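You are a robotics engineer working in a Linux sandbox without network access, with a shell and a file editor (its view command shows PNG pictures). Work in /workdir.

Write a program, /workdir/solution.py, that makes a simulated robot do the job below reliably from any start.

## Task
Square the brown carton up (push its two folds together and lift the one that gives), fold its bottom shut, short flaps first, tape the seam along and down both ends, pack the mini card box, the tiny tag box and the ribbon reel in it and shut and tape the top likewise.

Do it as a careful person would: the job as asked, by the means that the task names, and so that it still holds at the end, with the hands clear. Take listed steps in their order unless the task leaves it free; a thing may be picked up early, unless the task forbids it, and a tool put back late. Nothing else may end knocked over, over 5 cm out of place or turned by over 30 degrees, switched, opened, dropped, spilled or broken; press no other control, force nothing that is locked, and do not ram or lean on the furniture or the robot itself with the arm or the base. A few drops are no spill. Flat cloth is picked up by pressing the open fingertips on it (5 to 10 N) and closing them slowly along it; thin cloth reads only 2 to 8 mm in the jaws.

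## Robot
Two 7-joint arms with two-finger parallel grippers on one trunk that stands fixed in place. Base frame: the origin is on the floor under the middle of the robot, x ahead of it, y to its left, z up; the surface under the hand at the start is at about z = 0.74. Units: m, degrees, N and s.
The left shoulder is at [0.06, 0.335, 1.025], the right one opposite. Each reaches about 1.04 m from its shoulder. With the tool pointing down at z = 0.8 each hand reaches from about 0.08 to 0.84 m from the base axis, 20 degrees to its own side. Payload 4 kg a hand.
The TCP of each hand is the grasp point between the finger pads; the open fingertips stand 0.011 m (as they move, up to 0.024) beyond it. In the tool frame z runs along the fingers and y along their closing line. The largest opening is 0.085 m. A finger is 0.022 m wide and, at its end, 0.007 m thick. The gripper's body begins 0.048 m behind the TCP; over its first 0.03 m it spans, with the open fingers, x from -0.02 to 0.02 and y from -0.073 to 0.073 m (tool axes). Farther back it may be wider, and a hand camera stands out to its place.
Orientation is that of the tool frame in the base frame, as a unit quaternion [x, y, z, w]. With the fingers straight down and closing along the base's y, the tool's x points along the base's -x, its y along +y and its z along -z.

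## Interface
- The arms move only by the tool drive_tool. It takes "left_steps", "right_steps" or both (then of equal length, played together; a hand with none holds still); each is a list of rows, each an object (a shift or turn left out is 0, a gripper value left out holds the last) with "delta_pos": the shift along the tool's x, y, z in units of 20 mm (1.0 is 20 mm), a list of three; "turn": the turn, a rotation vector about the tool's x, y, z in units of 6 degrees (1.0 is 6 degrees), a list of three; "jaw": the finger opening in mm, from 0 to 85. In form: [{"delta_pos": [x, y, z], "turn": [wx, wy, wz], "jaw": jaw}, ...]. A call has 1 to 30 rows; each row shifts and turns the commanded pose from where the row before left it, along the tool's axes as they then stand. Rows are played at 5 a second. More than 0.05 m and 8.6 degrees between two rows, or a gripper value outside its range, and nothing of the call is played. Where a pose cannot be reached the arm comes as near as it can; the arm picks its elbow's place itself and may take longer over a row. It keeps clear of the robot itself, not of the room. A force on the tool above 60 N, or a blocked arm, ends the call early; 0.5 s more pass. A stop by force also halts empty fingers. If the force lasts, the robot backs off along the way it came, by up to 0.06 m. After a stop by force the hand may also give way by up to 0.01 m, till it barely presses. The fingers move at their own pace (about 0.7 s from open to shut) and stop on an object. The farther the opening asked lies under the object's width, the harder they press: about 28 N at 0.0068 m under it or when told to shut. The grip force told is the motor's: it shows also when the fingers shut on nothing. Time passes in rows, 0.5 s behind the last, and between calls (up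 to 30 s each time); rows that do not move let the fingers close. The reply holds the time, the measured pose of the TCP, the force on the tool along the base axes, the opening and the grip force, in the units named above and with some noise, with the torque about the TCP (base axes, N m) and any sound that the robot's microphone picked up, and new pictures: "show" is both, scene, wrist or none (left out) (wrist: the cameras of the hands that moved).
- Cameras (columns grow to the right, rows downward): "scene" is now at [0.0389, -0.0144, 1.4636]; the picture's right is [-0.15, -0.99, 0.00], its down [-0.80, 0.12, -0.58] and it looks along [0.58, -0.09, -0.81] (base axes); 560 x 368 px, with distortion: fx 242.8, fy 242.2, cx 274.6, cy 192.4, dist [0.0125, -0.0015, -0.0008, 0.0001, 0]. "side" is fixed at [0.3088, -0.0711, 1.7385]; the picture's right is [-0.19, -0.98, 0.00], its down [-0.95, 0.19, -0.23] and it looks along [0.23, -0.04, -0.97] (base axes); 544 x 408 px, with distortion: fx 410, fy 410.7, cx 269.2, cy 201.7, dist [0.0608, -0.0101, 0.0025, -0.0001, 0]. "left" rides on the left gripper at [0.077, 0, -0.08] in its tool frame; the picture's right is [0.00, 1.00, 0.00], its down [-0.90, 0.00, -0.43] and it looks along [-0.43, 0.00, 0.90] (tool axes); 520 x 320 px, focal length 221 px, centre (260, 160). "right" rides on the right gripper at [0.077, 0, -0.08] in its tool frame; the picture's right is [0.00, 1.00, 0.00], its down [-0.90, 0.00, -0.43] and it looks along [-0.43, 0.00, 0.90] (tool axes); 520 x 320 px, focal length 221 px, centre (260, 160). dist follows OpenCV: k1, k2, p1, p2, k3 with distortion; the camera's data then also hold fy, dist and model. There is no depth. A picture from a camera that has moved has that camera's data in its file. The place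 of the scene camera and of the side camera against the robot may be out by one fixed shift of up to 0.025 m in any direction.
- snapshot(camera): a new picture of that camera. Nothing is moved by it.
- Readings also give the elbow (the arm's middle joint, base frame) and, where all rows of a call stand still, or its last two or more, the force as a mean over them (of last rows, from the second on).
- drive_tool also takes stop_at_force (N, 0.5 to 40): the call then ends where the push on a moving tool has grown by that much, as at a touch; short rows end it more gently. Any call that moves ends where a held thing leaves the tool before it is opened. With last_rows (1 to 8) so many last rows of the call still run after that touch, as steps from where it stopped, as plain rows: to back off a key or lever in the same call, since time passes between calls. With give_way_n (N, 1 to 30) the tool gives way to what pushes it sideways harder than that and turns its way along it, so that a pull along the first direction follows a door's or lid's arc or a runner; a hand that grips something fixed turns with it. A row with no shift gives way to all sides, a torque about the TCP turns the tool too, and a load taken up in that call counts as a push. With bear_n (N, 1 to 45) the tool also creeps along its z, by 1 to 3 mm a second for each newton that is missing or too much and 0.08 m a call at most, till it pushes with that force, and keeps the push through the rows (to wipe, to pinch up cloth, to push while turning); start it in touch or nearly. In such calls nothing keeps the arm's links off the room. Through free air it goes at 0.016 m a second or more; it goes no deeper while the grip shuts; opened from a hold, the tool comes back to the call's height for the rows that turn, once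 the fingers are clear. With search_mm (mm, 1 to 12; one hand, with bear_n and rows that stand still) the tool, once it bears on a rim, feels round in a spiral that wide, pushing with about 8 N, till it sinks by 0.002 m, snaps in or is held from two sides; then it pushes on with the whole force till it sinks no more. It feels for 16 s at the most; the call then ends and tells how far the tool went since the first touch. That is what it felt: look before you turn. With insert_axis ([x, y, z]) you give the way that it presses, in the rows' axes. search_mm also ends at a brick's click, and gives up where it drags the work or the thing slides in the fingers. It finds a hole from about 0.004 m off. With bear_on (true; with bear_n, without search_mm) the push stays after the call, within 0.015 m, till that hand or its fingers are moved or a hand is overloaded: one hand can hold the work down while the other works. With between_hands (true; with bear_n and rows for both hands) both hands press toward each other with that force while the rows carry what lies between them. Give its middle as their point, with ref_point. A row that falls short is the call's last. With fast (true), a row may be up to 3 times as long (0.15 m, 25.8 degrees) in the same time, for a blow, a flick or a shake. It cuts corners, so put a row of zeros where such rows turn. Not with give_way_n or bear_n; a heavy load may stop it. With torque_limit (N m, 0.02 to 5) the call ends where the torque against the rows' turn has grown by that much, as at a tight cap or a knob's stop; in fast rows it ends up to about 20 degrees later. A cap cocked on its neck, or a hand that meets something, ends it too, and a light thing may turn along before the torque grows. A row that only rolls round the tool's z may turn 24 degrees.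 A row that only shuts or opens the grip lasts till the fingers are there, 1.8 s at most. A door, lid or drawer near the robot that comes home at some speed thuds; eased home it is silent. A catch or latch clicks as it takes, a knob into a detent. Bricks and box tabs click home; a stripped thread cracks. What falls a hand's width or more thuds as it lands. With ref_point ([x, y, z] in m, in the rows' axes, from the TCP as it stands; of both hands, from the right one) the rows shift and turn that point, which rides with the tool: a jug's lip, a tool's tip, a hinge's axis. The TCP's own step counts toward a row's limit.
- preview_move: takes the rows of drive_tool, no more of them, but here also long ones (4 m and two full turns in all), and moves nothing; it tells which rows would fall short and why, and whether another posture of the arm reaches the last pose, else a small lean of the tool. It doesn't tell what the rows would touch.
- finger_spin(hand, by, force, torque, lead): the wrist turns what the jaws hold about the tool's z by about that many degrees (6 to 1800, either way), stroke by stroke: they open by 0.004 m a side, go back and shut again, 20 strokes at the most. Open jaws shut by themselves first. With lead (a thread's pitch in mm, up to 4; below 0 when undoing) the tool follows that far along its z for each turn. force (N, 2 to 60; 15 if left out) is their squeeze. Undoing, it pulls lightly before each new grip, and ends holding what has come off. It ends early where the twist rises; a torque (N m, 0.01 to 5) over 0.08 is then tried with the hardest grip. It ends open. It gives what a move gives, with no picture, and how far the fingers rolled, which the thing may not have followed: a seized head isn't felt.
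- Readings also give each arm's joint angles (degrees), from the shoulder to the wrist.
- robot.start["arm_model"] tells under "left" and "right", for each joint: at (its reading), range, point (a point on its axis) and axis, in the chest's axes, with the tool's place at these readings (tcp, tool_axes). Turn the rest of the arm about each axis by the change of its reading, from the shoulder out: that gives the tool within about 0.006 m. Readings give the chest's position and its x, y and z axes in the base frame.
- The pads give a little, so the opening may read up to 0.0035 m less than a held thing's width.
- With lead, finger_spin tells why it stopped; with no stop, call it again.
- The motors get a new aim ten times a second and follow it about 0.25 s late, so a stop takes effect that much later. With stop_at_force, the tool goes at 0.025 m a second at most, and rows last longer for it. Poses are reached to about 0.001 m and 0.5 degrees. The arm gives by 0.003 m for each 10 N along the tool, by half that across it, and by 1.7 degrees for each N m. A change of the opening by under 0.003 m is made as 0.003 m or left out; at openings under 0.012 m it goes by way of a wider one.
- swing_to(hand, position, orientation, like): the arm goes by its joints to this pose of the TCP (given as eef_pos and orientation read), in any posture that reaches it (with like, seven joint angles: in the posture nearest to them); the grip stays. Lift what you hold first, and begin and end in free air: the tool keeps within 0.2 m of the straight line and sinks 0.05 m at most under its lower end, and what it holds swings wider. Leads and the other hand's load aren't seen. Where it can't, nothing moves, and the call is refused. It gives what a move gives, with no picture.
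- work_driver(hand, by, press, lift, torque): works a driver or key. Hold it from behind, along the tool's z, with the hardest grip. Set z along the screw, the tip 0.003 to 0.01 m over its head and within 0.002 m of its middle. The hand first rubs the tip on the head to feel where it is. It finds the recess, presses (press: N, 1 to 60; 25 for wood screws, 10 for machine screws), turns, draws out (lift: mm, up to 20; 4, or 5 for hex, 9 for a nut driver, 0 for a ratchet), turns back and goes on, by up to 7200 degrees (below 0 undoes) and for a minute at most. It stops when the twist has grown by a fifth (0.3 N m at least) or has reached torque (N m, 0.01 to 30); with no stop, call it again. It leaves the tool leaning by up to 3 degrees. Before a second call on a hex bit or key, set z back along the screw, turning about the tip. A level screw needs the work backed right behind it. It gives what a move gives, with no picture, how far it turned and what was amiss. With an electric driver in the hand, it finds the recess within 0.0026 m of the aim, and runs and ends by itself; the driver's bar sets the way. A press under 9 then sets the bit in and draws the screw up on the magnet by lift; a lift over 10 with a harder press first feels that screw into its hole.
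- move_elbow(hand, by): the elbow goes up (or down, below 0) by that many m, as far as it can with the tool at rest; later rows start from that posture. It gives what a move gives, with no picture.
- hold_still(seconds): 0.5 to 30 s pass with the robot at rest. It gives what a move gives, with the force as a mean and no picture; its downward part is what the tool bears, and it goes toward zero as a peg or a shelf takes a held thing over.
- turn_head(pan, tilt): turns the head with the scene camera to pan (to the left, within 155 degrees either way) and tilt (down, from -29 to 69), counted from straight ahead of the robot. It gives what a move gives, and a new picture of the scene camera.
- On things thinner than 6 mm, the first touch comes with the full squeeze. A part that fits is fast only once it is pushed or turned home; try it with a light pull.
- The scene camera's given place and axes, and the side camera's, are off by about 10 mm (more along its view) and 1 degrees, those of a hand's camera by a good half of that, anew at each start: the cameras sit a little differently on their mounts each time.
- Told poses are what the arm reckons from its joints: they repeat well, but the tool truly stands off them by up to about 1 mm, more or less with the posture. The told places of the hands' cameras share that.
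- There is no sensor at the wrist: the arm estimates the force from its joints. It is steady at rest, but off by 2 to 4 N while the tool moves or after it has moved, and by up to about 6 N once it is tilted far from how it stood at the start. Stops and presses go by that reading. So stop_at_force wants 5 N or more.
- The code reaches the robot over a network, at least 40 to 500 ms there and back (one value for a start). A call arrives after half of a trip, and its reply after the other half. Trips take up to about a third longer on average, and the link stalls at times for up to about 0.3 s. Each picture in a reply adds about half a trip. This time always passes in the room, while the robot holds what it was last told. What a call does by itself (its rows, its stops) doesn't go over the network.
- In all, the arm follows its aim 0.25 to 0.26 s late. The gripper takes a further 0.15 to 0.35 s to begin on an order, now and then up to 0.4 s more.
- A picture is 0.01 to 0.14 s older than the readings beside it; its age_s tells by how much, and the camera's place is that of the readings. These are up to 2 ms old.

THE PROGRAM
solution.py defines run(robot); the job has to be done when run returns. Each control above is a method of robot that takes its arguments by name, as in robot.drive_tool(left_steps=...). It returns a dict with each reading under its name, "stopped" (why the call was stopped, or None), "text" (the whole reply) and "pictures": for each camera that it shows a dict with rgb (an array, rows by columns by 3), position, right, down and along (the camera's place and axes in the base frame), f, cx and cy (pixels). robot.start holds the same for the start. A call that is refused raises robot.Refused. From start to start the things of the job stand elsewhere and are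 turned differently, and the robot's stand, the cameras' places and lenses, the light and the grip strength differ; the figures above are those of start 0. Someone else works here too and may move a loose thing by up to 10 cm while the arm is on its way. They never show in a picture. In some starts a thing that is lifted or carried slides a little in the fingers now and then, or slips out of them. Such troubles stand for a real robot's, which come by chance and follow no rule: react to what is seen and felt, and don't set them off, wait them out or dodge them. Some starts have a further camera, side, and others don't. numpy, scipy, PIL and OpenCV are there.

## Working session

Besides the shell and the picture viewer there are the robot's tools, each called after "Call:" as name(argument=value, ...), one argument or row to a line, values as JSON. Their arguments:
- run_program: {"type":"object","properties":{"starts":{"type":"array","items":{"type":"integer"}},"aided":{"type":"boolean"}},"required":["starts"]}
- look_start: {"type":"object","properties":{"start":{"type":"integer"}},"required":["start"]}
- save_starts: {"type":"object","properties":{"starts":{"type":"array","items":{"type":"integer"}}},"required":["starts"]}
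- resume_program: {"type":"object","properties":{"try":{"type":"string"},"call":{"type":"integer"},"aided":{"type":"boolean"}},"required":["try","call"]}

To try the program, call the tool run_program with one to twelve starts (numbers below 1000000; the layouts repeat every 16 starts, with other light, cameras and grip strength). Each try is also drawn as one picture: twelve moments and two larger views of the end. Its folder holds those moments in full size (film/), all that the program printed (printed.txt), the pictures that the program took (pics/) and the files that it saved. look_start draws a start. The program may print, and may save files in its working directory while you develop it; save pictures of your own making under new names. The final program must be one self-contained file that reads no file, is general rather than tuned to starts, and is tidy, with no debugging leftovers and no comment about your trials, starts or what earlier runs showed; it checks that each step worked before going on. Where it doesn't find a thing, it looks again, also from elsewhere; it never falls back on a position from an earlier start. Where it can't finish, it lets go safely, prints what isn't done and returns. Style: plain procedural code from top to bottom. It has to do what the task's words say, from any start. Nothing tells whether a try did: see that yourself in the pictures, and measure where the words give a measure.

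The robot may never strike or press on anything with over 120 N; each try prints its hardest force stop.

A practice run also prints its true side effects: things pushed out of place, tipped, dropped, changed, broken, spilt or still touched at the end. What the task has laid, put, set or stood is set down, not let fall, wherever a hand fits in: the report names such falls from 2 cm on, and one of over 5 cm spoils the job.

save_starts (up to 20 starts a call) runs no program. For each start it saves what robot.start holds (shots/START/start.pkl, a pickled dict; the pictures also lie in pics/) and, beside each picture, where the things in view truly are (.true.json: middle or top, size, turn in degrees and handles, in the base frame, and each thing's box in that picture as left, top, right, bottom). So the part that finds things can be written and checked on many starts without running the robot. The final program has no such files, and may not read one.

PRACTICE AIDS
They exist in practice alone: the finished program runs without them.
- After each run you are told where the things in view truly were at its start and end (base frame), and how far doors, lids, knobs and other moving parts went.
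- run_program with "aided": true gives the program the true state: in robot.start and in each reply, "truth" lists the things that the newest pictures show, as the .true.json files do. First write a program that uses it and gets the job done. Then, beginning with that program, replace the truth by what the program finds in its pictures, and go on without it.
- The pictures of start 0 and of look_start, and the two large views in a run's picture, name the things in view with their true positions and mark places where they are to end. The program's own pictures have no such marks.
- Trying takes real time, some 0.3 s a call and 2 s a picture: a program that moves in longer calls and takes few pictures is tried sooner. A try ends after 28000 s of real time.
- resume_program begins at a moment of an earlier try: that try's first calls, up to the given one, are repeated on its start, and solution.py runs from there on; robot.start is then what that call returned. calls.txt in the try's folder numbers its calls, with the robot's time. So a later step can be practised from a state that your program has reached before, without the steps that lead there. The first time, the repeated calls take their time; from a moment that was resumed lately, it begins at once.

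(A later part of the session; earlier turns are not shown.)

View /workdir/tmp/v1.png

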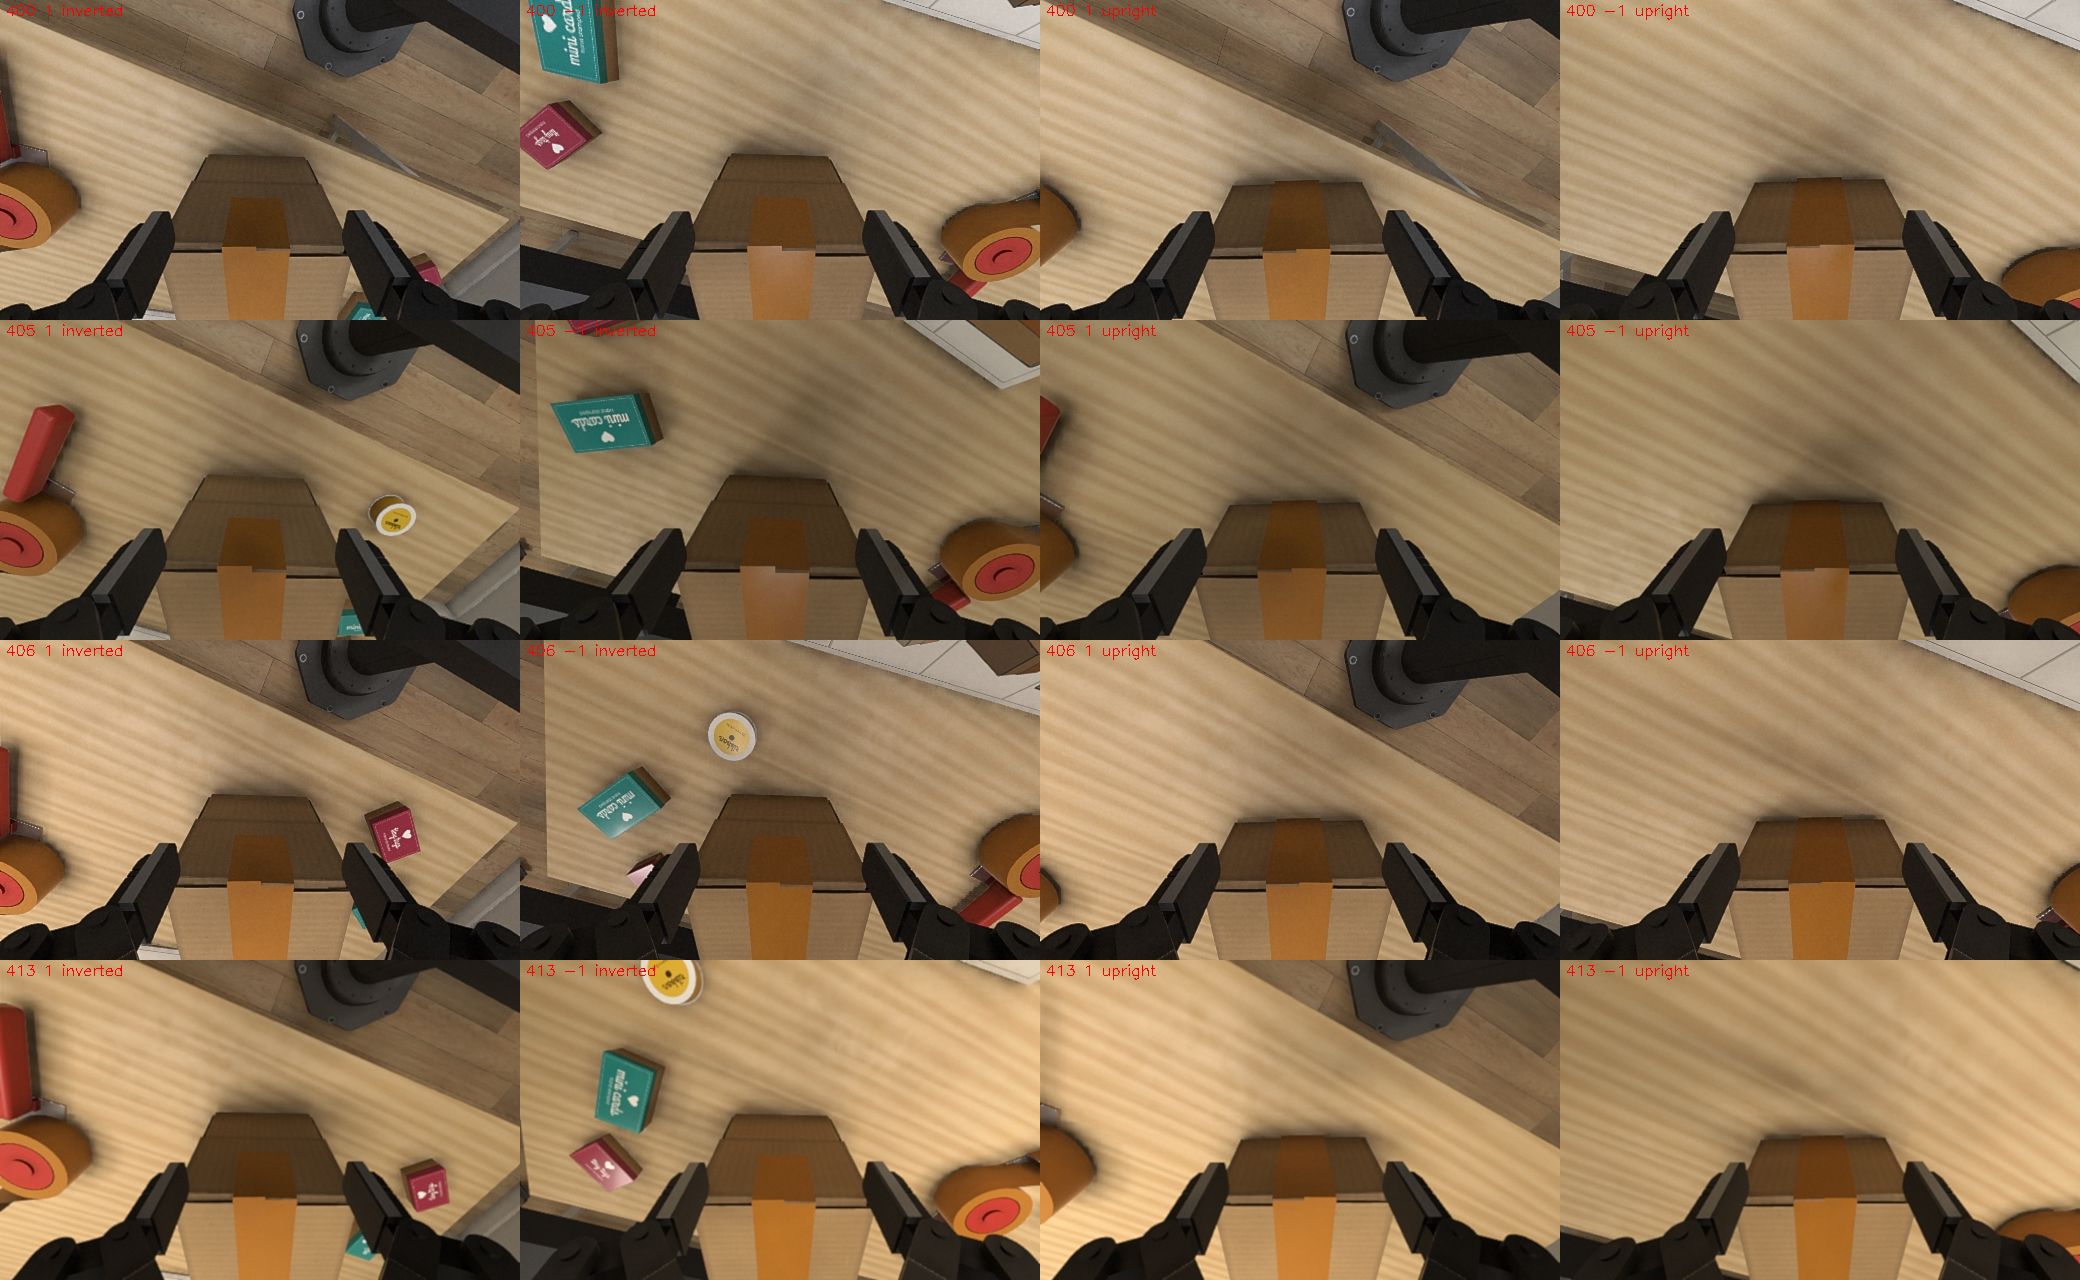

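View /workdir/tmp/v.png

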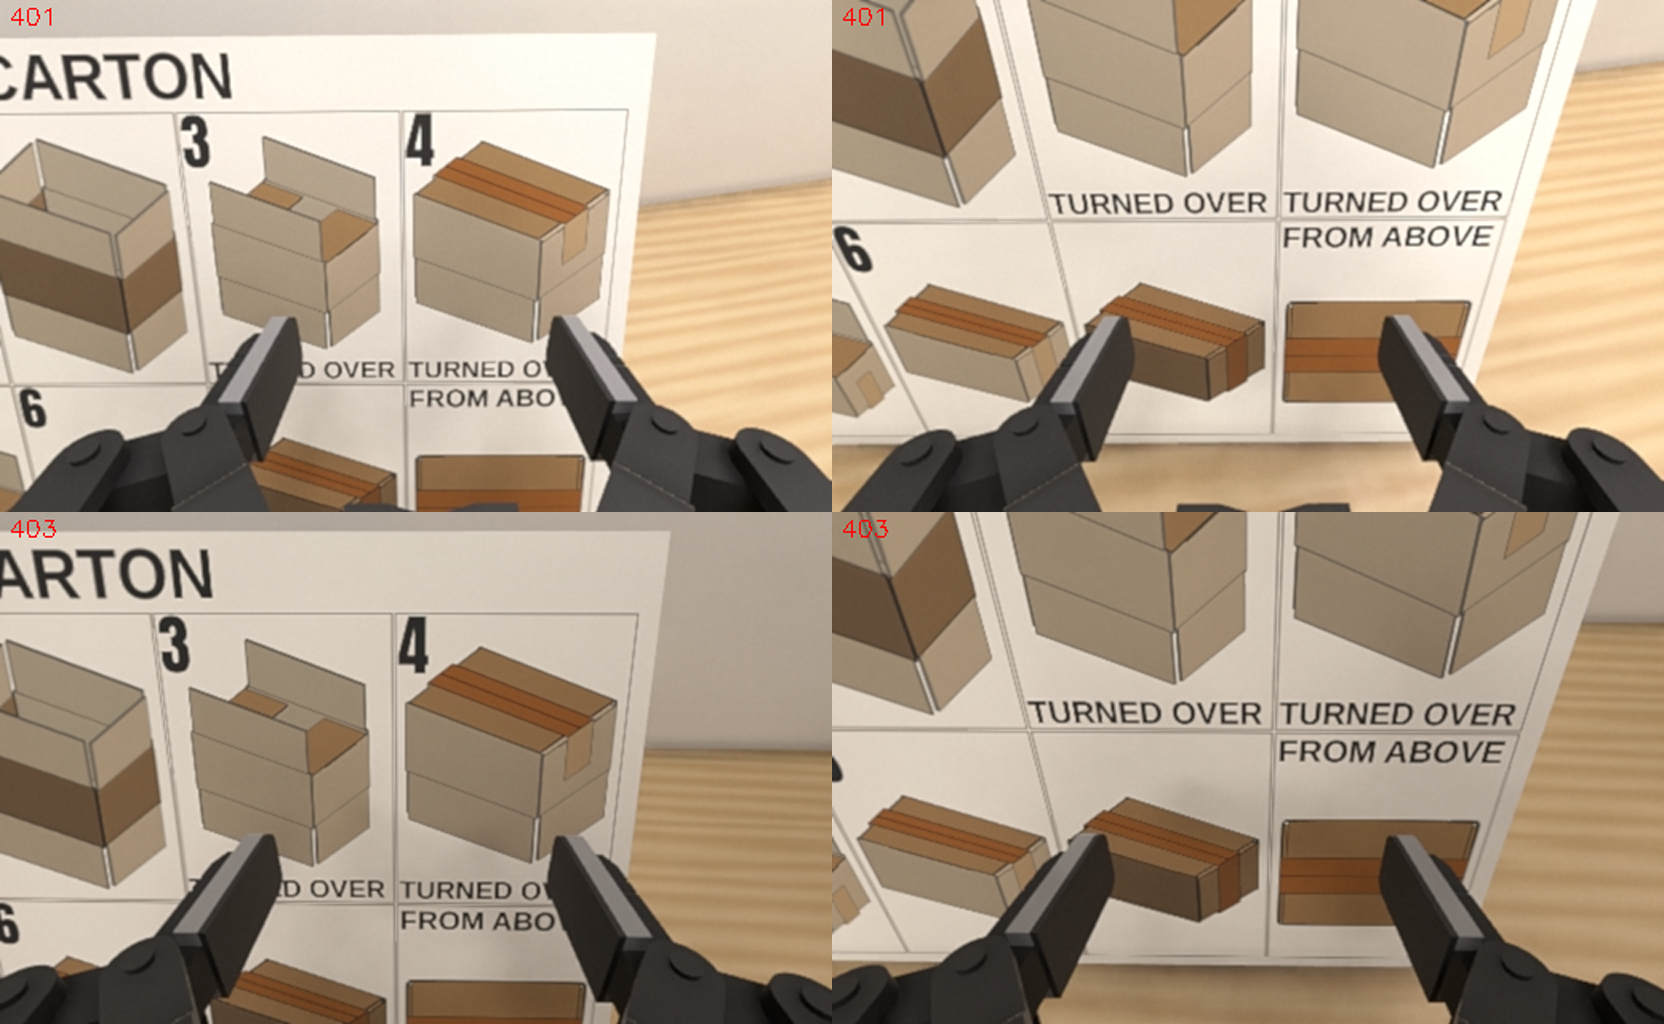

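```bash
cd /workdir && grep -n "STOPPED" runs/05[45]_*/log.txt | cut -c1-200; echo; n=$(grep -n "left the tool" runs/055_start404/log.txt | head -1 | cut -d: -f1); sed -n "$((n-6)),$((n+26))p" runs/055_start404/log.txt | sed -E 's/ q \[.*//; s/  +/ /g; s/\[ /[/g' | cut -c1-150
```

```text
runs/054_start324/log.txt:185:>> STOPPED stopped in row 5 (right hand): the held thing left the tool; the commanded pose is now the measured one
runs/054_start324/log.txt:202:>> STOPPED stopped in row 15 (right hand): the force on the tool changed by as much as was asked; the commanded pose now lies on the row's line, as far along as the tool 
runs/054_start325/log.txt:307:>> STOPPED stopped in row 14 (left hand): the force on the tool changed by as much as was asked; the commanded pose now lies on the row's line, as far along as the tool g
runs/054_start325/log.txt:367:>> STOPPED stopped in row 14 (left hand): the force on the tool changed by as much as was asked; the commanded pose now lies on the row's line, as far along as the tool g
runs/054_start330/log.txt:281:>> STOPPED stopped in row 14 (left hand): the force on the tool changed by as much as was asked; the commanded pose now lies on the row's line, as far along as the tool g
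runs/054_start332/log.txt:408:>> STOPPED stopped in row 11 (right hand): the held thing left the tool; the commanded pose is now the measured one
runs/055_start405/log.txt:283:>> STOPPED stopped in row 14 (left hand): the force on the tool changed by as much as was asked; the commanded pose now lies on the row's line, as far along as the tool g
runs/055_start405/log.txt:317:>> STOPPED stopped in row 15 (left hand): the force on the tool changed by as much as was asked; the commanded pose now lies on the row's line, as far along as the tool g
runs/055_start405/log.txt:355:>> STOPPED stopped in row 14 (left hand): the force on the tool changed by as much as was asked; the commanded pose now lies on the row's line, as far along as the tool g
runs/055_start406/log.txt:276:>> STOPPED stopped in row 14 (left hand): the force on the tool changed by as much as was asked; the commanded pose now lies on the row's line, as far along as the tool g
runs/055_start406/log.txt:305:>> STOPPED stopped in row 14 (left hand): the force on the tool changed by as much as was asked; the commanded pose now lies on the row's line, as far along as the tool g
runs/055_start406/log.txt:341:>> STOPPED stopped in row 14 (left hand): the force on the tool changed by as much as was asked; the commanded pose now lies on the row's line, as far along as the tool g
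runs/055_start407/log.txt:163:>> STOPPED stopped in row 10 (right hand): the held thing left the tool; the commanded pose is now the measured one
runs/055_start407/log.txt:181:>> STOPPED stopped in row 5 (right hand): the force on the tool changed by as much as was asked; the commanded pose now lies on the row's line, as far along as the tool g
runs/055_start407/log.txt:198:>> STOPPED stopped in row 9 (right hand): the force on the tool changed by as much as was asked; the commanded pose now lies on the row's line, as far along as the tool g
runs/055_start407/log.txt:347:>> STOPPED stopped in row 14 (left hand): the force on the tool changed by as much as was asked; the commanded pose now lies on the row's line, as far along as the tool g
runs/055_start407/log.txt:376:>> STOPPED stopped in row 14 (left hand): the force on the tool changed by as much as was asked; the commanded pose now lies on the row's line, as far along as the tool g
runs/055_start407/log.txt:414:>> STOPPED stopped in row 14 (left hand): the force on the tool changed by as much as was asked; the commanded pose now lies on the row's line, as far along as the tool g
runs/055_start410/log.txt:269:>> STOPPED stopped in row 14 (left hand): the force on the tool changed by as much as was asked; the commanded pose now lies on the row's line, as far along as the tool g
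runs/055_start410/log.txt:301:>> STOPPED stopped in row 14 (left hand): the force on the tool changed by as much as was asked; the commanded pose now lies on the row's line, as far along as the tool g
runs/055_start410/log.txt:338:>> STOPPED stopped in row 15 (left hand): the force on the tool changed by as much as was asked; the commanded pose now lies on the row's line, as far along as the tool g
sed: invalid option -- '6'
Usage: sed [OPTION]... {script-only-if-no-other-script} [input-file]...

  -n, --quiet, --silent
                 suppress automatic printing of pattern space
      --debug
                 annotate program execution
  -e script, --expression=script
                 add the script to the commands to be executed
  -f script-file, --file=script-file
                 add the contents of script-file to the commands to be executed
  --follow-symlinks
                 follow symlinks when processing in place
  -i[SUFFIX], --in-place[=SUFFIX]
                 edit files in place (makes backup if SUFFIX supplied)
  -l N, --line-length=N
                 specify the desired line-wrap length for the 'l' command
  --posix
                 disable all GNU extensions.
  -E, -r, --regexp-extended
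                 use extended regular expressions in the script
                 (for portability use POSIX -E).
  -s, --separate
                 consider files as separate rather than as a single,
                 continuous long stream.
      --sandbox
                 operate in sandbox mode (disable e/r/w commands).
  -u, --unbuffered
                 load minimal amounts of data from the input files and flush
                 the output buffers more often
  -z, --null-data
                 separate lines by NUL characters
      --help     display this help and exit
      --version  output version information and exit

If no -e, --expression, -f, or --file option is given, then the first
non-option argument is taken as the sed script to interpret.  All
remaining arguments are names of input files; if no input files are
specified, then the standard input is read.

GNU sed home page: <https://www.gnu.org/software/sed/>.
General help using GNU software: <https://www.gnu.org/gethelp/>.
```

```bash
cd /workdir && n=$(grep -n "== .* tape_seam" runs/054_start321/log.txt | head -1 | cut -d: -f1); sed -n "$((n)),$((n+62))p" runs/054_start321/log.txt | sed -E 's/ q \[.*//; s/  +/ /g; s/\[ /[/g' | cut -c1-150
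```

```text
>> == #146 t532 tape_seam
 #147 t537 handy_gun.find_thing.look_at.reach:383 r [0.479 -0.439 1.054] e [0 1 1] 0.5 F [1 0 -1] T [-0.2 0.2 0. ] g85.1
 #148 t538 handy_gun.find_thing.look_at.reach.settle:338 r [0.479 -0.442 1.052] e [0 -2 -1] 0.5 F [3 1 -1] T [-0.3 0.6 0.1] g85.1
>> #149 tape gun s0.39 m0.67 [0.54 -0.456] y335 r[0. 0.] 
 #150 t544 take_gun.reach:383 r [0.487 -0.448 0.836] e [2 1 -1] 0.6 F [2 -1 -1] T [-0.1 0.4 0. ] g50.3
 #151 t544 take_gun.reach.settle:338 r [0.485 -0.45 0.837] e [0 -1 0] 0.4 F [1 -1 -1] T [0. 0.3 -0. ] g50.3
>> again s0.40
 #153 t549 take_gun.grip:1539 r [0.484 -0.45 0.767] e [-1 -1 0] 0.3 F [2 0 -2] T [-0.2 0.3 -0.1] g50.3
 #154 t550 take_gun.grip.set_jaws:330 r [0.484 -0.45 0.768] e [-1 -1 0] 0.4 F [2 2 -2] T [-0.4 0.4 -0.2] g21.8
 #156 t556 .take_gun:1708 r [0.516 -0.464 0.88 ] e [-1 0 -1] 0.2 F [0 0 -6] T [-0.1 0.4 0. ] g21.8
 #157 t557 take_gun.set_jaws:330 r [0.516 -0.464 0.88 ] e [-1 -1 -1] 0.2 F [0 0 -4] T [-0. 0.4 -0. ] g21.8
 #159 t563 .take_gun:1711 r [0.509 -0.456 1.03 ] e [-1 0 0] 0.6 F [1 -2 -6] T [0.2 0.3 0.2] g21.8
>> #160 held s0.34 [-61. -17. -5.] 33 
 #161 swing lay_tape.reach:387 left [57. 33. -15. 59. 28. 75. -58.] [58. 33. -13. 59. 27. 75. -57.]
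 #162 t573 lay_tape.reach:388 l [0.433 -0.224 1.015] e [1 0 1] 0.2 F [2 0 0] T [-0.1 0.3 -0.2] g55.9
>> glance here 161/504 there 161/504 d [-1 -2] 0.4 
 #165 t579 .lay_tape:1776 l [0.432 -0.225 0.923] e [1 -1 10] 0.5 F [2 0 11] T [0.1 0.4 -0.2] g57.3
>> glance here 158/475 there 153/474 d [0 -2] 0.5 
 #168 t587 .lay_tape:1780 r [0.6 -0.154 1.135] e [-2 1 -2] 0.6 F [1 0 -5] T [0. 0.2 0.2] g21.8
>> #169 held s0.37 [-61. -17. -5.] 33 
 #170 t590 .lay_tape:1783 r [0.644 -0.137 1.043] e [-2 1 -2] 0.3 F [1 -1 -4] T [-0. 0.3 0.2] g21.8
 #171 t591 lay_tape.settle:338 r [0.647 -0.138 1.046] e [0 -1 1] 0.3 F [1 -1 -5] T [0.1 0.2 -0.1] g21.8
 #172 t593 .lay_tape:1784 r [0.622 -0.148 1.047] e [3 0 3] 2.5 F [7 2 -4] T [0.3 -0.9 0.2] g22.9
>> press 6.1
 #173 t597 .lay_tape:1785 r [0.598 -0.157 1.095] e [3 0 1] 1.7 F [6 1 -5] T [0.5 -0.6 0.1] g22.9
 # TEXT heard: rip, rip
 #174 t600 .lay_tape:1791 r [0.577 -0.165 1.117] e [0 -1 3] 0.1 F [2 -1 2] T [0. 0.2 0.2] g21.8
 # TEXT heard: rip
 #175 t602 .lay_tape:1792 r [0.526 -0.184 1.115] e [1 0 4] 0.1 F [3 1 3] T [-0.2 0.4 0.3] g21.8
 # TEXT heard: rip
 #177 t608 .lay_tape:1794 l [0.53 -0.118 0.938] e [-1 0 -1] 0.0 F [-1 5 0] T [-0.6 -0.1 -0.2] g0.0
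 #178 t609 .lay_tape:1795 l [0.531 -0.119 0.922] e [0 -1 10] 0.9 F [-2 4 13] T [-0.6 0.1 -0.2] g0.0
 #179 t613 .lay_tape:1796 r [0.435 -0.218 1.111] e [0 0 0] 0.7 F [0 -1 -2] T [-0.3 0.5 -0. ] g21.8
 # TEXT heard: rip, rip
 #180 t616 .lay_tape:1797 l [0.55 -0.17 0.921] e [0 -3 12] 0.9 F [-2 2 13] T [-0.5 0.1 -0.2] g0.0
 #181 t622 .lay_tape:1799 r [0.247 -0.291 1.051] e [0 1 -1] 0.3 F [0 0 -2] T [-0.4 0.3 0. ] g21.8
>> #182 held s0.36 [-61. -17. -5.] 32 
 #183 t625 .lay_tape:1802 r [0.243 -0.291 1.035] e [0 1 -1] 0.5 F [1 1 -4] T [-0.2 0.4 0.4] g21.8
 #184 t626 lay_tape.settle:338 r [0.244 -0.293 1.036] e [0 0 0] 0.3 F [0 0 -3] T [-0.3 0.4 0.2] g21.8
 #185 t628 .lay_tape:1803 r [0.26 -0.287 1.037] e [0 0 1] 0.8 F [-4 0 -4] T [-0.5 0.6 -0.1] g21.8
 # TEXT heard: rip
>> press 2.8
 #186 t628 .lay_tape:1803 r [0.263 -0.285 1.037] e [-1 0 1] 1.3 F [-5 -2 -4] T [-0.5 1. 0.2] g21.8
>> press 4.6
 #187 t629 .lay_tape:1803 r [0.264 -0.284 1.037] e [-2 0 1] 1.5 F [-5 -1 -4] T [-0.5 1. 0.2] g22.6
>> press 4.9
 #188 t633 .lay_tape:1804 r [0.265 -0.285 0.982] e [-1 -1 1] 1.3 F [-4 -3 -5] T [-0.3 1.1 0.3] g22.9
 # TEXT heard: rip, rip
 #189 t635 .lay_tape:1807 r [0.286 -0.276 1.003] e [0 0 1] 0.7 F [-2 -1 -3] T [-0.6 0.7 0.2] g22.9
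 #190 t636 .lay_tape:1807 r [0.306 -0.268 1.02 ] e [-1 1 2] 0.8 F [-4 -2 -3] T [-0.3 0.7 0.2] g22.6
 # TEXT heard: snap
 #191 t639 .lay_tape:1810 r [0.262 -0.286 1.019] e [0 0 1] 0.5 F [-1 2 -4] T [-0.2 0.4 -0.1] g21.8
 #192 t642 .lay_tape:1811 r [0.511 -0.455 1.032] e [1 1 2] 0.6 F [0 -1 -4] T [-0.1 0.1 -0.1] g21.8
 #193 t644 .lay_tape:1812 l [0.514 -0.073 1.023] e [0 0 0] 0.2 F [-1 2 -1] T [-0.4 -0.2 -0.2] g0.0
 #194 t649 .put_gun_back:1718 r [0.518 -0.463 0.923] e [2 1 2] 0.5 F [1 -1 -7] T [0.2 0.5 -0.1] g21.8
 #195 t654 .put_gun_back:1719 r [0.488 -0.45 0.773] e [3 -1 4] 1.2 F [2 -2 -1] T [-0.3 0. 0.1] g21.5
 #196 t656 put_gun_back.let_go.set_jaws:330 r [0.487 -0.449 0.772] e [2 0 3] 0.2 F [0 -1 -1] T [0.1 0. 0. ] g50.3
 #198 t658 .put_gun_back:1721 r [0.487 -0.449 0.89 ] e [2 0 3] 0.3 F [1 -2 -1] T [0.1 0.2 -0.1] g50.3
 #199 t661 put_gun_back.find_thing.look_at.reach:383 r [0.481 -0.44 1.056] e [1 0 3] 0.4 F [2 -1 -2] T [-0.1 0.4 -0.1] g85.1
 #200 t662 put_gun_back.find_thing.look_at.reach.settle:338 r [0.48 -0.441 1.053] e [0 0 0] 0.3 F [0 1 -3] T [-0.3 0. -0. ] g85.1
>> #201 tape gun s0.39 m0.66 [0.544 -0.458] y336 r[0. 0.] 
 #202 t668 find_box.find_box.park.reach:383 r [0.36 -0.6 1.089] e [0 0 -1] 0.3 F [1 -1 -2] T [0. 0.3 -0.1] g85.1
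 #203 t670 find_box.find_box.reach:386 l [0.514 -0.074 1.089] e [0 0 -1] 0.1 F [0 4 -2] T [-0.7 -0.1 -0.3] g0.0
```

```bash
cd /workdir && n=$(grep -n "== .* tape_seam" runs/055_start404/log.txt | head -1 | cut -d: -f1); sed -n "$((n+14)),$((n+60))p" runs/055_start404/log.txt | sed -E 's/ q \[.*//; s/  +/ /g; s/\[ /[/g' | cut -c1-150; grep -n -i "stop" runs/055_start404/calls.txt | head; grep -c "left the tool" runs/05[2-5]_*/calls.txt | grep -v ":0"
```

```text
 #195 t728 kept_in_place.put_in_place.carry:1373 r [0.538 -0.305 0.894] e [0 0 0] 0.4 F [2 3 1] T [-0.6 0.4 0.2] g0.0
 #196 t730 kept_in_place.put_in_place.carry:1374 l [0.442 -0.09 1.047] e [0 0 1] 0.3 F [1 2 2] T [-0.1 -0.1 0. ] g0.0
 #196 t730 kept_in_place.put_in_place.carry:1374 r [0.549 -0.33 1.047] e [0 1 1] 0.2 F [0 3 -2] T [-0.3 0.3 0. ] g0.0
 #197 t733 kept_in_place.find_box.find_box.park.reach:384 r [0.36 -0.599 1.091] e [0 1 1] 0.3 F [1 0 1] T [-0.1 0.2 -0.1] g0.0
 #198 t737 kept_in_place.find_box.find_box.reach:384 l [0.461 -0.08 1.102] e [0 0 1] 0.1 F [1 2 0] T [-0.2 -0.1 -0. ] g85.1
>> #200 t737 box inv [0.496 -0.211] y204 a88 [81 86 50 51] s0.29 d [0 0] -0 | e [1 0] -1 1 bb=53 fb=53 lb=93 rb=97
 #201 t746 take_gun.reach:384 r [0.406 -0.542 0.837] e [0 1 0] 0.3 F [-1 -2 1] T [0.2 -0.2 0. ] g50.5
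>> again s0.43
 #203 t751 take_gun.grip:1535 r [0.407 -0.542 0.767] e [0 1 0] 0.2 F [2 0 0] T [-0.2 0.4 0.2] g50.5
 #204 t752 take_gun.grip.set_jaws:331 r [0.406 -0.543 0.767] e [0 0 0] 0.1 F [2 0 0] T [-0.2 0.4 0.2] g22.1
 #206 t758 .take_gun:1704 r [0.438 -0.529 0.88 ] e [-1 0 0] 0.3 F [1 2 -7] T [-0.5 0.4 -0.1] g22.1
 #207 t759 take_gun.set_jaws:331 r [0.438 -0.529 0.881] e [-1 0 0] 0.3 F [2 1 -7] T [-0.4 0.5 -0. ] g22.1
 #209 t767 .take_gun:1707 r [0.448 -0.48 1.03 ] e [-1 0 0] 0.5 F [1 5 -5] T [-0.3 0.3 -0.1] g22.1
>> #210 held s0.37 [-60. -17. -6.] 32 e [-0. 2. -0.]
>> tab inverted 0.058
 #211 swing lay_tape.lay_tape.reach:388 left [58. 33. -15. 59. 29. 77. -62.] [59. 33. -12. 59. 28. 77. -61.]
 #212 t777 lay_tape.lay_tape.reach:389 l [0.434 -0.239 1.015] e [0 0 1] 0.3 F [2 0 1] T [0. 0.1 0.2] g56.4
>> glance lay_tape here 171/436 there 171/436 d [-1 0] 0.3 e [0 -1]
 #215 t786 lay_tape.lay_tape:1772 l [0.435 -0.24 0.924] e [1 -1 10] 0.5 F [0 2 14] T [0.1 -0.1 0.1] g57.8
>> glance lay_tape here 101/421 there 101/421 d [0 -1] 0.5 e [0 -1]
 #219 t796 lay_tape.lay_tape:1776 r [0.597 -0.158 1.136] e [0 1 0] 0.2 F [1 6 -4] T [-0.6 0.5 0.3] g22.1
>> #220 held s0.38 [-60. -17. -6.] 32 e [-2. 2. -0.]
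 #221 t800 lay_tape.lay_tape:1779 r [0.641 -0.139 1.044] e [0 0 0] 0.2 F [0 6 -4] T [-0.5 0.3 0.3] g22.1
 #222 t802 lay_tape.lay_tape:1780 r [0.617 -0.15 1.045] e [2 1 1] 2.0 F [6 8 -4] T [-0.1 -0.4 0.5] g22.1
>> press 4.4
 #223 t804 lay_tape.lay_tape:1780 r [0.615 -0.151 1.046] e [3 1 1] 2.3 F [7 9 -3] T [-0.2 -0.3 0.6] g22.1
>> press 4.3
 #224 t804 lay_tape.lay_tape:1780 r [0.612 -0.153 1.046] e [3 1 1] 2.4 F [7 8 -4] T [0. -0.3 0.6] g22.4
>> press 4.6
 #225 t808 lay_tape.lay_tape:1781 r [0.588 -0.164 1.094] e [2 0 1] 1.8 F [5 7 -4] T [0. -0.6 0.2] g22.4
 # TEXT heard: rip, rip
 #226 t811 lay_tape.lay_tape:1787 r [0.574 -0.17 1.113] e [0 0 0] 0.5 F [3 6 -4] T [-0.3 0.2 0.4] g22.1
 #227 t813 lay_tape.lay_tape:1788 r [0.525 -0.193 1.112] e [1 -1 1] 1.6 F [6 8 0] T [-0.3 -0.3 0.6] g22.8
 # TEXT heard: rip
 #228 t818 lay_tape.lay_tape:1790 l [0.525 -0.128 0.934] e [0 -1 -4] 0.4 F [0 1 1] T [0.1 -0.1 0.1] g0.0
 #229 t820 lay_tape.lay_tape:1791 l [0.525 -0.127 0.908] e [0 0 -3] 0.3 F [1 0 2] T [0.2 -0.1 0.2] g0.0
 #230 t823 lay_tape.lay_tape:1792 r [0.436 -0.232 1.111] e [0 0 0] 0.1 F [2 7 -4] T [-0.4 0.5 0.5] g22.1
 #231 t827 lay_tape.lay_tape:1793 l [0.548 -0.176 0.906] e [1 -1 -4] 0.3 F [0 0 0] T [-0.1 -0.2 0.1] g0.0
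 #232 t833 lay_tape.lay_tape:1795 r [0.252 -0.316 1.052] e [1 0 0] 0.2 F [2 6 -2] T [-0.6 0.4 0.1] g22.1
>> #233 held s0.39 [-60. -17. -7.] 31 e [-1. 3. -0.]
 #234 t836 lay_tape.lay_tape:1798 r [0.248 -0.317 1.036] e [0 -1 0] 0.3 F [2 7 -4] T [-0.5 0.5 0.4] g22.1
 #235 t838 lay_tape.lay_tape:1799 r [0.265 -0.309 1.035] e [0 0 -1] 0.3 F [2 6 -4] T [-0.7 0.6 0.1] g22.1
 # TEXT heard: snap
>> press 1.2
 #236 t839 lay_tape.lay_tape:1799 r [0.268 -0.308 1.036] e [0 0 0] 0.3 F [2 6 -4] T [-0.6 0.5 -0.1] g22.1
>> press 0.5
 #237 t840 lay_tape.lay_tape:1799 r [0.272 -0.306 1.036] e [0 0 0] 0.3 F [2 6 -3] T [-0.7 0.4 -0.1] g22.1
```

```bash
cd /workdir && for s in 405 406 407 410; do echo == $s; grep -E -A7 ">> #[0-9]+ drag" runs/055_start$s/log.txt | grep -E "drag" | grep -v "reach" | sed -E 's/ q \[.*//; s/  +/ /g; s/\[ /[/g; s/pack.pick_up.drag//' | cut -c1-120 | tail -9; grep -E ">> #[0-9]+ ribbon" runs/055_start$s/log.txt | tail -4| cut -c1-120; done; head -5 runs/055_start404/calls.txt; sed -n 214,222p runs/055_start404/calls.txt
```

```text
== 405
 #282 t900 .drag:1571 l [0.489 0.067 0.865] e [0 1 0] 0.4 F [0 0 0] T [0. -0.1 -0.1] g19.6
>> #311 drag tiny tag box [0.694 0.056] [0. 0.] -> [0.604 0.056]
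 #315 t971 .drag:1568 l [0.694 0.056 0.792] e [0 0 16] 0.4 F [0 0 1] T [-0. -0.1 0. ] g20.4
 #316 t974 .drag:1570 l [0.605 0.056 0.792] e [1 0 3] 0.4 F [2 0 4] T [0.1 0. 0. ] g20.4
 #317 t976 .drag:1571 l [0.604 0.057 0.861] e [0 0 0] 0.5 F [0 -1 0] T [0.1 -0. 0. ] g20.4
>> #351 drag ribbon reel [0.376 -0.049] [0. 0.] -> [0.445 0.009]
 #355 t1057 .drag:1568 l [0.376 -0.049 0.79 ] e [0 0 16] 0.2 F [0 0 3] T [-0. 0. 0.1] g19.6
 #356 t1060 .drag:1570 l [0.446 0.01 0.788] e [1 1 1] 0.4 F [1 1 3] T [-0.2 -0.2 0. ] g19.6
 #357 t1062 .drag:1571 l [0.445 0.009 0.859] e [-1 0 0] 0.2 F [0 0 0] T [0. -0.1 -0. ] g19.6
>> #29 ribbon reel s0.26 m0.89 [ 0.376 -0.05 ] y-0 r[0. 0.] e [ 0 -1] 0
>> #351 ribbon reel s0.30 m0.60 [ 0.376 -0.049] y0 r[0. 0.] e [0 0] 0
>> #359 ribbon reel s0.30 m0.42 [ 0.404 -0.039] y0 r[0. 0.] e [0 0] 0
>> #366 ribbon reel s0.27 m0.61 [ 0.404 -0.039] y0 r[0. 0.] e [0 0] 0
== 406
 #274 t905 .drag:1571 l [0.584 0.05 0.865] e [-2 2 0] 0.1 F [-1 0 1] T [-0.1 0. -0.1] g19.6
>> #300 drag tiny tag box [0.38 -0.047] [0. 0.] -> [0.449 0.011]
 #302 t967 .drag:1568 l [0.38 -0.046 0.792] e [0 1 16] 0.1 F [-1 2 2] T [-0.3 -0. 0. ] g19.6
 #303 t970 .drag:1570 l [0.449 0.009 0.792] e [0 -2 3] 0.3 F [-2 1 6] T [-0.2 -0. 0. ] g19.6
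 #304 t972 .drag:1571 l [0.449 0.011 0.862] e [0 0 1] 0.2 F [-1 2 2] T [-0.3 0. -0. ] g19.6
>> #336 drag ribbon reel [0.638 -0.084] [0. 0.] -> [0.593 -0.006]
 #340 t1053 .drag:1568 l [0.638 -0.084 0.79 ] e [0 0 16] 0.1 F [0 2 2] T [-0.2 0.3 0.1] g20.0
 #341 t1056 .drag:1570 l [0.594 -0.006 0.787] e [0 0 -1] 0.1 F [-1 1 1] T [-0.2 0.1 -0.1] g20.0
 #342 t1058 .drag:1571 l [0.593 -0.007 0.86 ] e [0 -1 1] 0.1 F [-2 0 0] T [0. -0.1 -0. ] g20.0
>> #24 ribbon reel s0.24 m0.78 [ 0.638 -0.084] y1 r[0. 0.] e [0 0] -0
>> #336 ribbon reel s0.25 m0.90 [ 0.638 -0.084] y-0 r[0. 0.] e [0 0] -0
>> #344 ribbon reel s0.20 m0.96 [ 0.632 -0.068] y-2 r[0. 0.] e [0 0] -0
>> #349 ribbon reel s0.24 m0.76 [ 0.632 -0.069] y-0 r[0. 0.] e [ 0 -1] -0
== 407
 #346 t1090 .drag:1571 l [0.439 0.155 0.864] e [1 0 0] 0.3 F [-2 0 -1] T [-0.1 -0.4 0. ] g19.6
>> #372 drag tiny tag box [0.327 0.102] [0. 0.] -> [0.417 0.102]
 #374 t1159 .drag:1568 l [0.327 0.103 0.792] e [0 0 16] 0.2 F [-2 -1 0] T [0.2 -0.5 -0. ] g19.6
 #375 t1163 .drag:1570 l [0.418 0.102 0.792] e [0 -1 3] 0.1 F [-4 0 5] T [-0.1 -0.3 -0.1] g19.6
 #376 t1164 .drag:1571 l [0.418 0.102 0.861] e [0 0 0] 0.2 F [0 1 -2] T [-0.2 -0.1 -0.1] g19.6
>> #412 drag ribbon reel [0.526 0.161] [0. 0.] -> [0.442 0.131]
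 #414 t1248 .drag:1568 l [0.525 0.161 0.79 ] e [-1 0 16] 0.3 F [-1 0 2] T [-0. -0.3 -0.1] g20.0
 #415 t1252 .drag:1570 l [0.444 0.13 0.787] e [3 -1 0] 0.5 F [-2 1 0] T [-0.2 -0.3 0. ] g20.0
 #416 t1254 .drag:1571 l [0.443 0.13 0.859] e [2 -1 0] 0.3 F [-2 0 0] T [-0.1 -0.3 -0.1] g20.0
>> #612 ribbon reel s0.10 None ?
>> #614 ribbon reel s0.09 None ?
>> #616 ribbon reel s0.10 None ?
>> #618 ribbon reel s0.15 m0.64 [0.464 0.137] y-0 r[0. 0.] e [ 1 -5] 0
== 410
 #270 t964 .drag:1571 l [0.525 0.113 0.865] e [-1 1 0] 0.3 F [1 0 -1] T [0.1 0.1 -0.1] g20.4
>> #299 drag tiny tag box [0.328 0.035] [0. 0.] -> [0.412 0.066]
 #301 t1045 .drag:1568 l [0.328 0.035 0.792] e [0 0 16] 0.3 F [-1 0 1] T [0.2 -0.1 0. ] g19.6
 #302 t1048 .drag:1570 l [0.411 0.065 0.792] e [-1 -1 3] 0.4 F [-2 -1 6] T [0.1 0. -0. ] g19.6
 #303 t1050 .drag:1571 l [0.411 0.067 0.86 ] e [-1 1 0] 0.5 F [0 -1 0] T [0.1 -0. -0. ] g19.6
>> #338 drag ribbon reel [0.628 0.104] [0. 0.] -> [0.538 0.104]
 #340 t1143 .drag:1568 l [0.628 0.104 0.79 ] e [0 0 16] 0.2 F [0 -1 0] T [0.4 0.1 0.1] g20.4
 #341 t1147 .drag:1570 l [0.537 0.103 0.787] e [0 -1 0] 0.2 F [-1 0 -1] T [0.3 -0.1 -0. ] g20.4
 #342 t1149 .drag:1571 l [0.537 0.103 0.858] e [0 -1 0] 0.3 F [0 0 -1] T [0. -0. 0.] g20.4
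>> #28 ribbon reel s0.16 m0.64 [0.63  0.103] y1 r[0. 0.] e [ 3 -1] -0
>> #338 ribbon reel s0.25 m0.97 [0.628 0.104] y0 r[0. 0.] e [1 0] -0
>> #344 ribbon reel s0.27 m0.95 [0.605 0.101] y-0 r[0. 0.] e [0 0] 0
>> #350 ribbon reel s0.28 m0.78 [0.606 0.101] y-0 r[0. 0.] e [1 0] 0
1 4.5 s drive_tool
2 5.8 s drive_tool
3 15.5 s swing_to
4 16.5 s drive_tool
5 17.9 s turn_head
214 779.0 s snapshot
215 785.5 s drive_tool
216 785.8 s snapshot
217 787.4 s snapshot
218 793.2 s drive_tool
219 796.3 s drive_tool
220 796.6 s snapshot
221 800.1 s drive_tool
222 802.4 s drive_tool
```

```bash
cd /workdir && grep -n -B8 -A14 "didn't close on the tiny" runs/055_start401/log.txt | sed -E 's/ q \[.*//; s/  +/ /g; s/\[ /[/g' | cut -c1-140; sed -n 160,215p runs/055_start407/log.txt | grep -v "find_box\|park\|look_at" | sed -E 's/ q \[.*//; s/  +/ /g; s/\[ /[/g' | cut -c1-150
```

```text
339->> == #345 t1062 pack tiny tag box 1
340- #346 t1070 pack.pick_up.find_thing.look_at.reach:384 l [0.362 0.022 0.988] e [0 -1 1] 0.2 F [1 -1 2] T [0.1 0.2 -0. ] g84.8
341->> #347 tiny tag box s0.28 m0.80 [0.385 -0. ] y96 r[0. 0.] e [1 0] -1
342- #348 t1076 pack.pick_up.reach:384 l [0.385 0.003 0.817] e [0 -1 0] 0.2 F [0 1 1] T [0. -0. 0.2] g74.7
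343->> again s0.32
344- #350 t1079 pack.pick_up.grip:1535 l [0.385 0.003 0.768] e [0 -1 1] 0.3 F [0 2 2] T [-0.1 -0. 0.1] g74.7
345- #351 t1080 pack.pick_up.grip.set_jaws:331 l [0.385 0.003 0.768] e [0 -1 1] 0.3 F [0 2 2] T [-0. -0. 0.1] g44.7
346- #353 t1083 pack.pick_up.grip.set_jaws:331 l [0.385 0.003 0.768] e [0 -1 1] 0.3 F [0 2 2] T [-0. 0. 0.1] g73.5
347:>> !!! #353 pack: the fingers didn't close on the tiny tag box
348- #354 t1087 .withdraw:1959 l [0.384 0.011 0.998] e [-1 1 0] 0.1 F [-1 2 3] T [0. -0.1 0. ] g74.0
349- #355 t1088 find_box.find_box.park.reach:384 r [0.36 -0.6 1.09] e [0 0 0] 0.5 F [-1 0 0] T [-0.2 -0.1 0. ] g0.0
350- #356 t1090 find_box.find_box.reach:384 l [0.456 -0.079 1.057] e [-1 1 1] 0.4 F [-1 1 2] T [0.1 0.1 0.1] g85.3
351- #357 t1091 find_box.find_box.reach.settle:339 l [0.457 -0.08 1.056] e [0 0 0] 0.3 F [0 0 2] T [0.2 0.1 -0.1] g85.3
352->> #359 t1091 box upr [0.491 -0.21 ] y204 a93 [1 0 -21 -26] m s0.30 d [0 0] -0 | e [-1 -2] -1 0 bb=90 bt=-26 fb=90 ft=-22 lb=91 rb=90
353- #360 t1100 pack.pick_up.find_thing.look_at.reach:384 l [0.362 0.024 0.987] e [0 0 -1] 0.4 F [1 3 1] T [-0.4 0.2 0. ] g85.3
354->> #361 tiny tag box s0.37 m0.77 [0.374 -0.071] y94 r[0. 0.] e [0 0] 1
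355- #362 t1102 pack.pick_up.find_thing.park.reach:387 l [0.362 0.024 1.091] e [0 0 1] 0.3 F [-2 2 2] T [-0.2 -0.1 0.1] g85.3
356- #363 swing pack.pick_up.find_thing.park.reach:388 left [-10. -1. -15. 99. -0. 82. 40.] [6. -1. 1. 100. -0. 82. 39.]
357- #364 t1107 pack.pick_up.find_thing.park.reach:389 l [0.36 0.3 1.09] e [0 0 0] 0.3 F [1 0 2] T [0.2 0.3 0.1] g85.3
358- #365 t1108 pack.pick_up.find_thing.park.reach:384 r [0.36 -0.6 1.09] e [0 0 0] 0.5 F [1 0 0] T [-0.1 0.2 -0. ] g0.0
359- #367 t1113 pack.pick_up.find_thing.look_at.reach:384 l [0.343 -0.026 0.982] e [0 0 0] 0.2 F [-1 2 2] T [-0.2 -0.1 0.1] g85.3
360->> #368 tiny tag box s0.24 m0.70 [0.375 -0.071] y93 r[0. 0.] e [1 0] 0
361- #369 t1118 pack.pick_up.reach:384 l [0.375 -0.067 0.817] e [0 0 0] 0.2 F [0 0 0] T [0.1 0.2 0. ] g74.5
 #165 t586 lay_tape.lay_tape:1772 l [0.392 -0.149 0.923] e [0 -2 10] 0.6 F [-2 0 14] T [0.1 -0.2 -0. ] g57.6
>> glance lay_tape here 139/435 there 138/435 d [2 -2] 0.1 e [0 -1]
 #168 t593 lay_tape.lay_tape:1776 r [0.455 -0.326 1.137] e [-90 -282 -1] 21.4 F [2 1 -5] T [0.4 0.5 0.3] g0.0
>> STOPPED stopped in row 10 (right hand): the held thing left the tool; the commanded pose is now the measured one
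 # TEXT heard: thud
>> !!! #168 tape_seam: the tape gun has slipped out of the fingers
 #170 t596 .withdraw:1959 l [0.38 -0.148 1.091] e [0 0 1] 0.2 F [-3 0 -2] T [-0.1 -0.6 0. ] g55.6
>> #176 t612 box inv [0.443 -0.112] y209 a88 [101 91 78 51] s0.29 d [-6 -4] -5 | e [-1 1] -0 0 bb=53 fb=53 ft=2 lb=88 rb=96
>> #178 tape gun s0.38 m0.91 [0.504 -0.271] y181 r[0. 0.] e [-1 1] 0
>> #183 tape gun s0.35 m0.74 [0.503 -0.271] y181 r[0. 0.] e [-2 1] 0
>> #183 turn_gun [0.503 -0.271] 181 [0. 0.]
 #184 t640 handy_gun.turn_gun.turn_gun.reach:384 r [0.584 -0.251 0.84 ] e [1 1 -1] 0.2 F [1 -1 -2] T [0.2 0.4 0.2] g42.4
 #185 t642 handy_gun.turn_gun.turn_gun.grip:1535 r [0.581 -0.252 0.812] e [4 0 41] 0.6 F [1 0 -2] T [-0. 0.3 0.2] g42.4
>> STOPPED stopped in row 5 (right hand): the force on the tool changed by as much as was asked; the commanded pose now lies on the row's line, as far
>> !!! #185 tape_seam: the fingers met something over the tape gun
 #186 t646 .withdraw:1959 r [0.586 -0.252 1.043] e [2 0 0] 0.3 F [2 -2 -3] T [0.2 0.2 -0.2] g42.4
>> #191 t653 box inv [0.443 -0.112] y209 a88 [101 90 77 51] s0.29 d [0 0] -0 | e [-2 1] -0 0 bb=53 fb=53 ft=2 lb=88 rb=96
>> #193 tape gun s0.38 m0.93 [0.504 -0.271] y181 r[0. 0.] e [-1 1] -0
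>> #198 tape gun s0.33 m0.79 [0.504 -0.271] y181 r[0. 0.] e [-1 1] -0
>> #198 turn_gun [0.504 -0.271] 181 [0. 0.]
 #199 t683 handy_gun.turn_gun.turn_gun.reach:384 r [0.584 -0.251 0.841] e [-1 2 1] 0.3 F [1 0 -1] T [-0.1 0.1 -0.1] g42.4
 #200 t684 handy_gun.turn_gun.turn_gun.reach.settle:339 r [0.584 -0.254 0.84 ] e [-1 -1 0] 0.2 F [1 1 -2] T [-0. 0.3 0. ] g42.4
 #201 t687 handy_gun.turn_gun.turn_gun.grip:1535 r [0.578 -0.254 0.772] e [0 -1 1] 0.7 F [1 -1 0] T [-0. 0.2 -0. ] g42.4
>> STOPPED stopped in row 9 (right hand): the force on the tool changed by as much as was asked; the commanded pose now lies on the row's line, as far
>> !!! #201 tape_seam: the fingers met something over the tape gun
 #202 t691 .withdraw:1959 r [0.583 -0.254 1.001] e [2 0 -1] 0.3 F [1 0 -2] T [0. 0.3 -0.2] g42.4
>> #207 t698 box inv [0.443 -0.113] y209 a88 [102 91 80 52] s0.27 d [0 0] -0 | e [-1 1] -0 0 bb=53 fb=53 ft=2 lb=88 rb=96
>> #209 tape gun s0.37 m0.94 [0.504 -0.272] y180 r[0. 0.] e [-1 1] 0
>> #214 tape gun s0.34 m0.80 [0.503 -0.272] y180 r[0. 0.] e [-2 1] -0
>> #214 turn_gun [0.503 -0.272] 180 [0. 0.]
 #215 t727 handy_gun.turn_gun.turn_gun.reach:384 r [0.583 -0.255 0.839] e [-1 0 -2] 0.3 F [1 0 0] T [0.2 -0. -0. ] g42.4
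 #216 t728 handy_gun.turn_gun.turn_gun.reach.settle:339 r [0.585 -0.256 0.842] e [0 0 1] 0.2 F [0 1 -1] T [-0.2 -0.1 0. ] g42.4
 #217 t731 handy_gun.turn_gun.turn_gun.grip:1535 r [0.578 -0.255 0.772] e [0 0 1] 0.5 F [0 0 1] T [-0.1 -0.2 0.2] g42.4
 #218 t733 handy_gun.turn_gun.turn_gun.grip.set_jaws:331 r [0.578 -0.256 0.772] e [0 -1 0] 0.5 F [2 -1 -2] T [-0.2 0.2 0.2] g22.0
```

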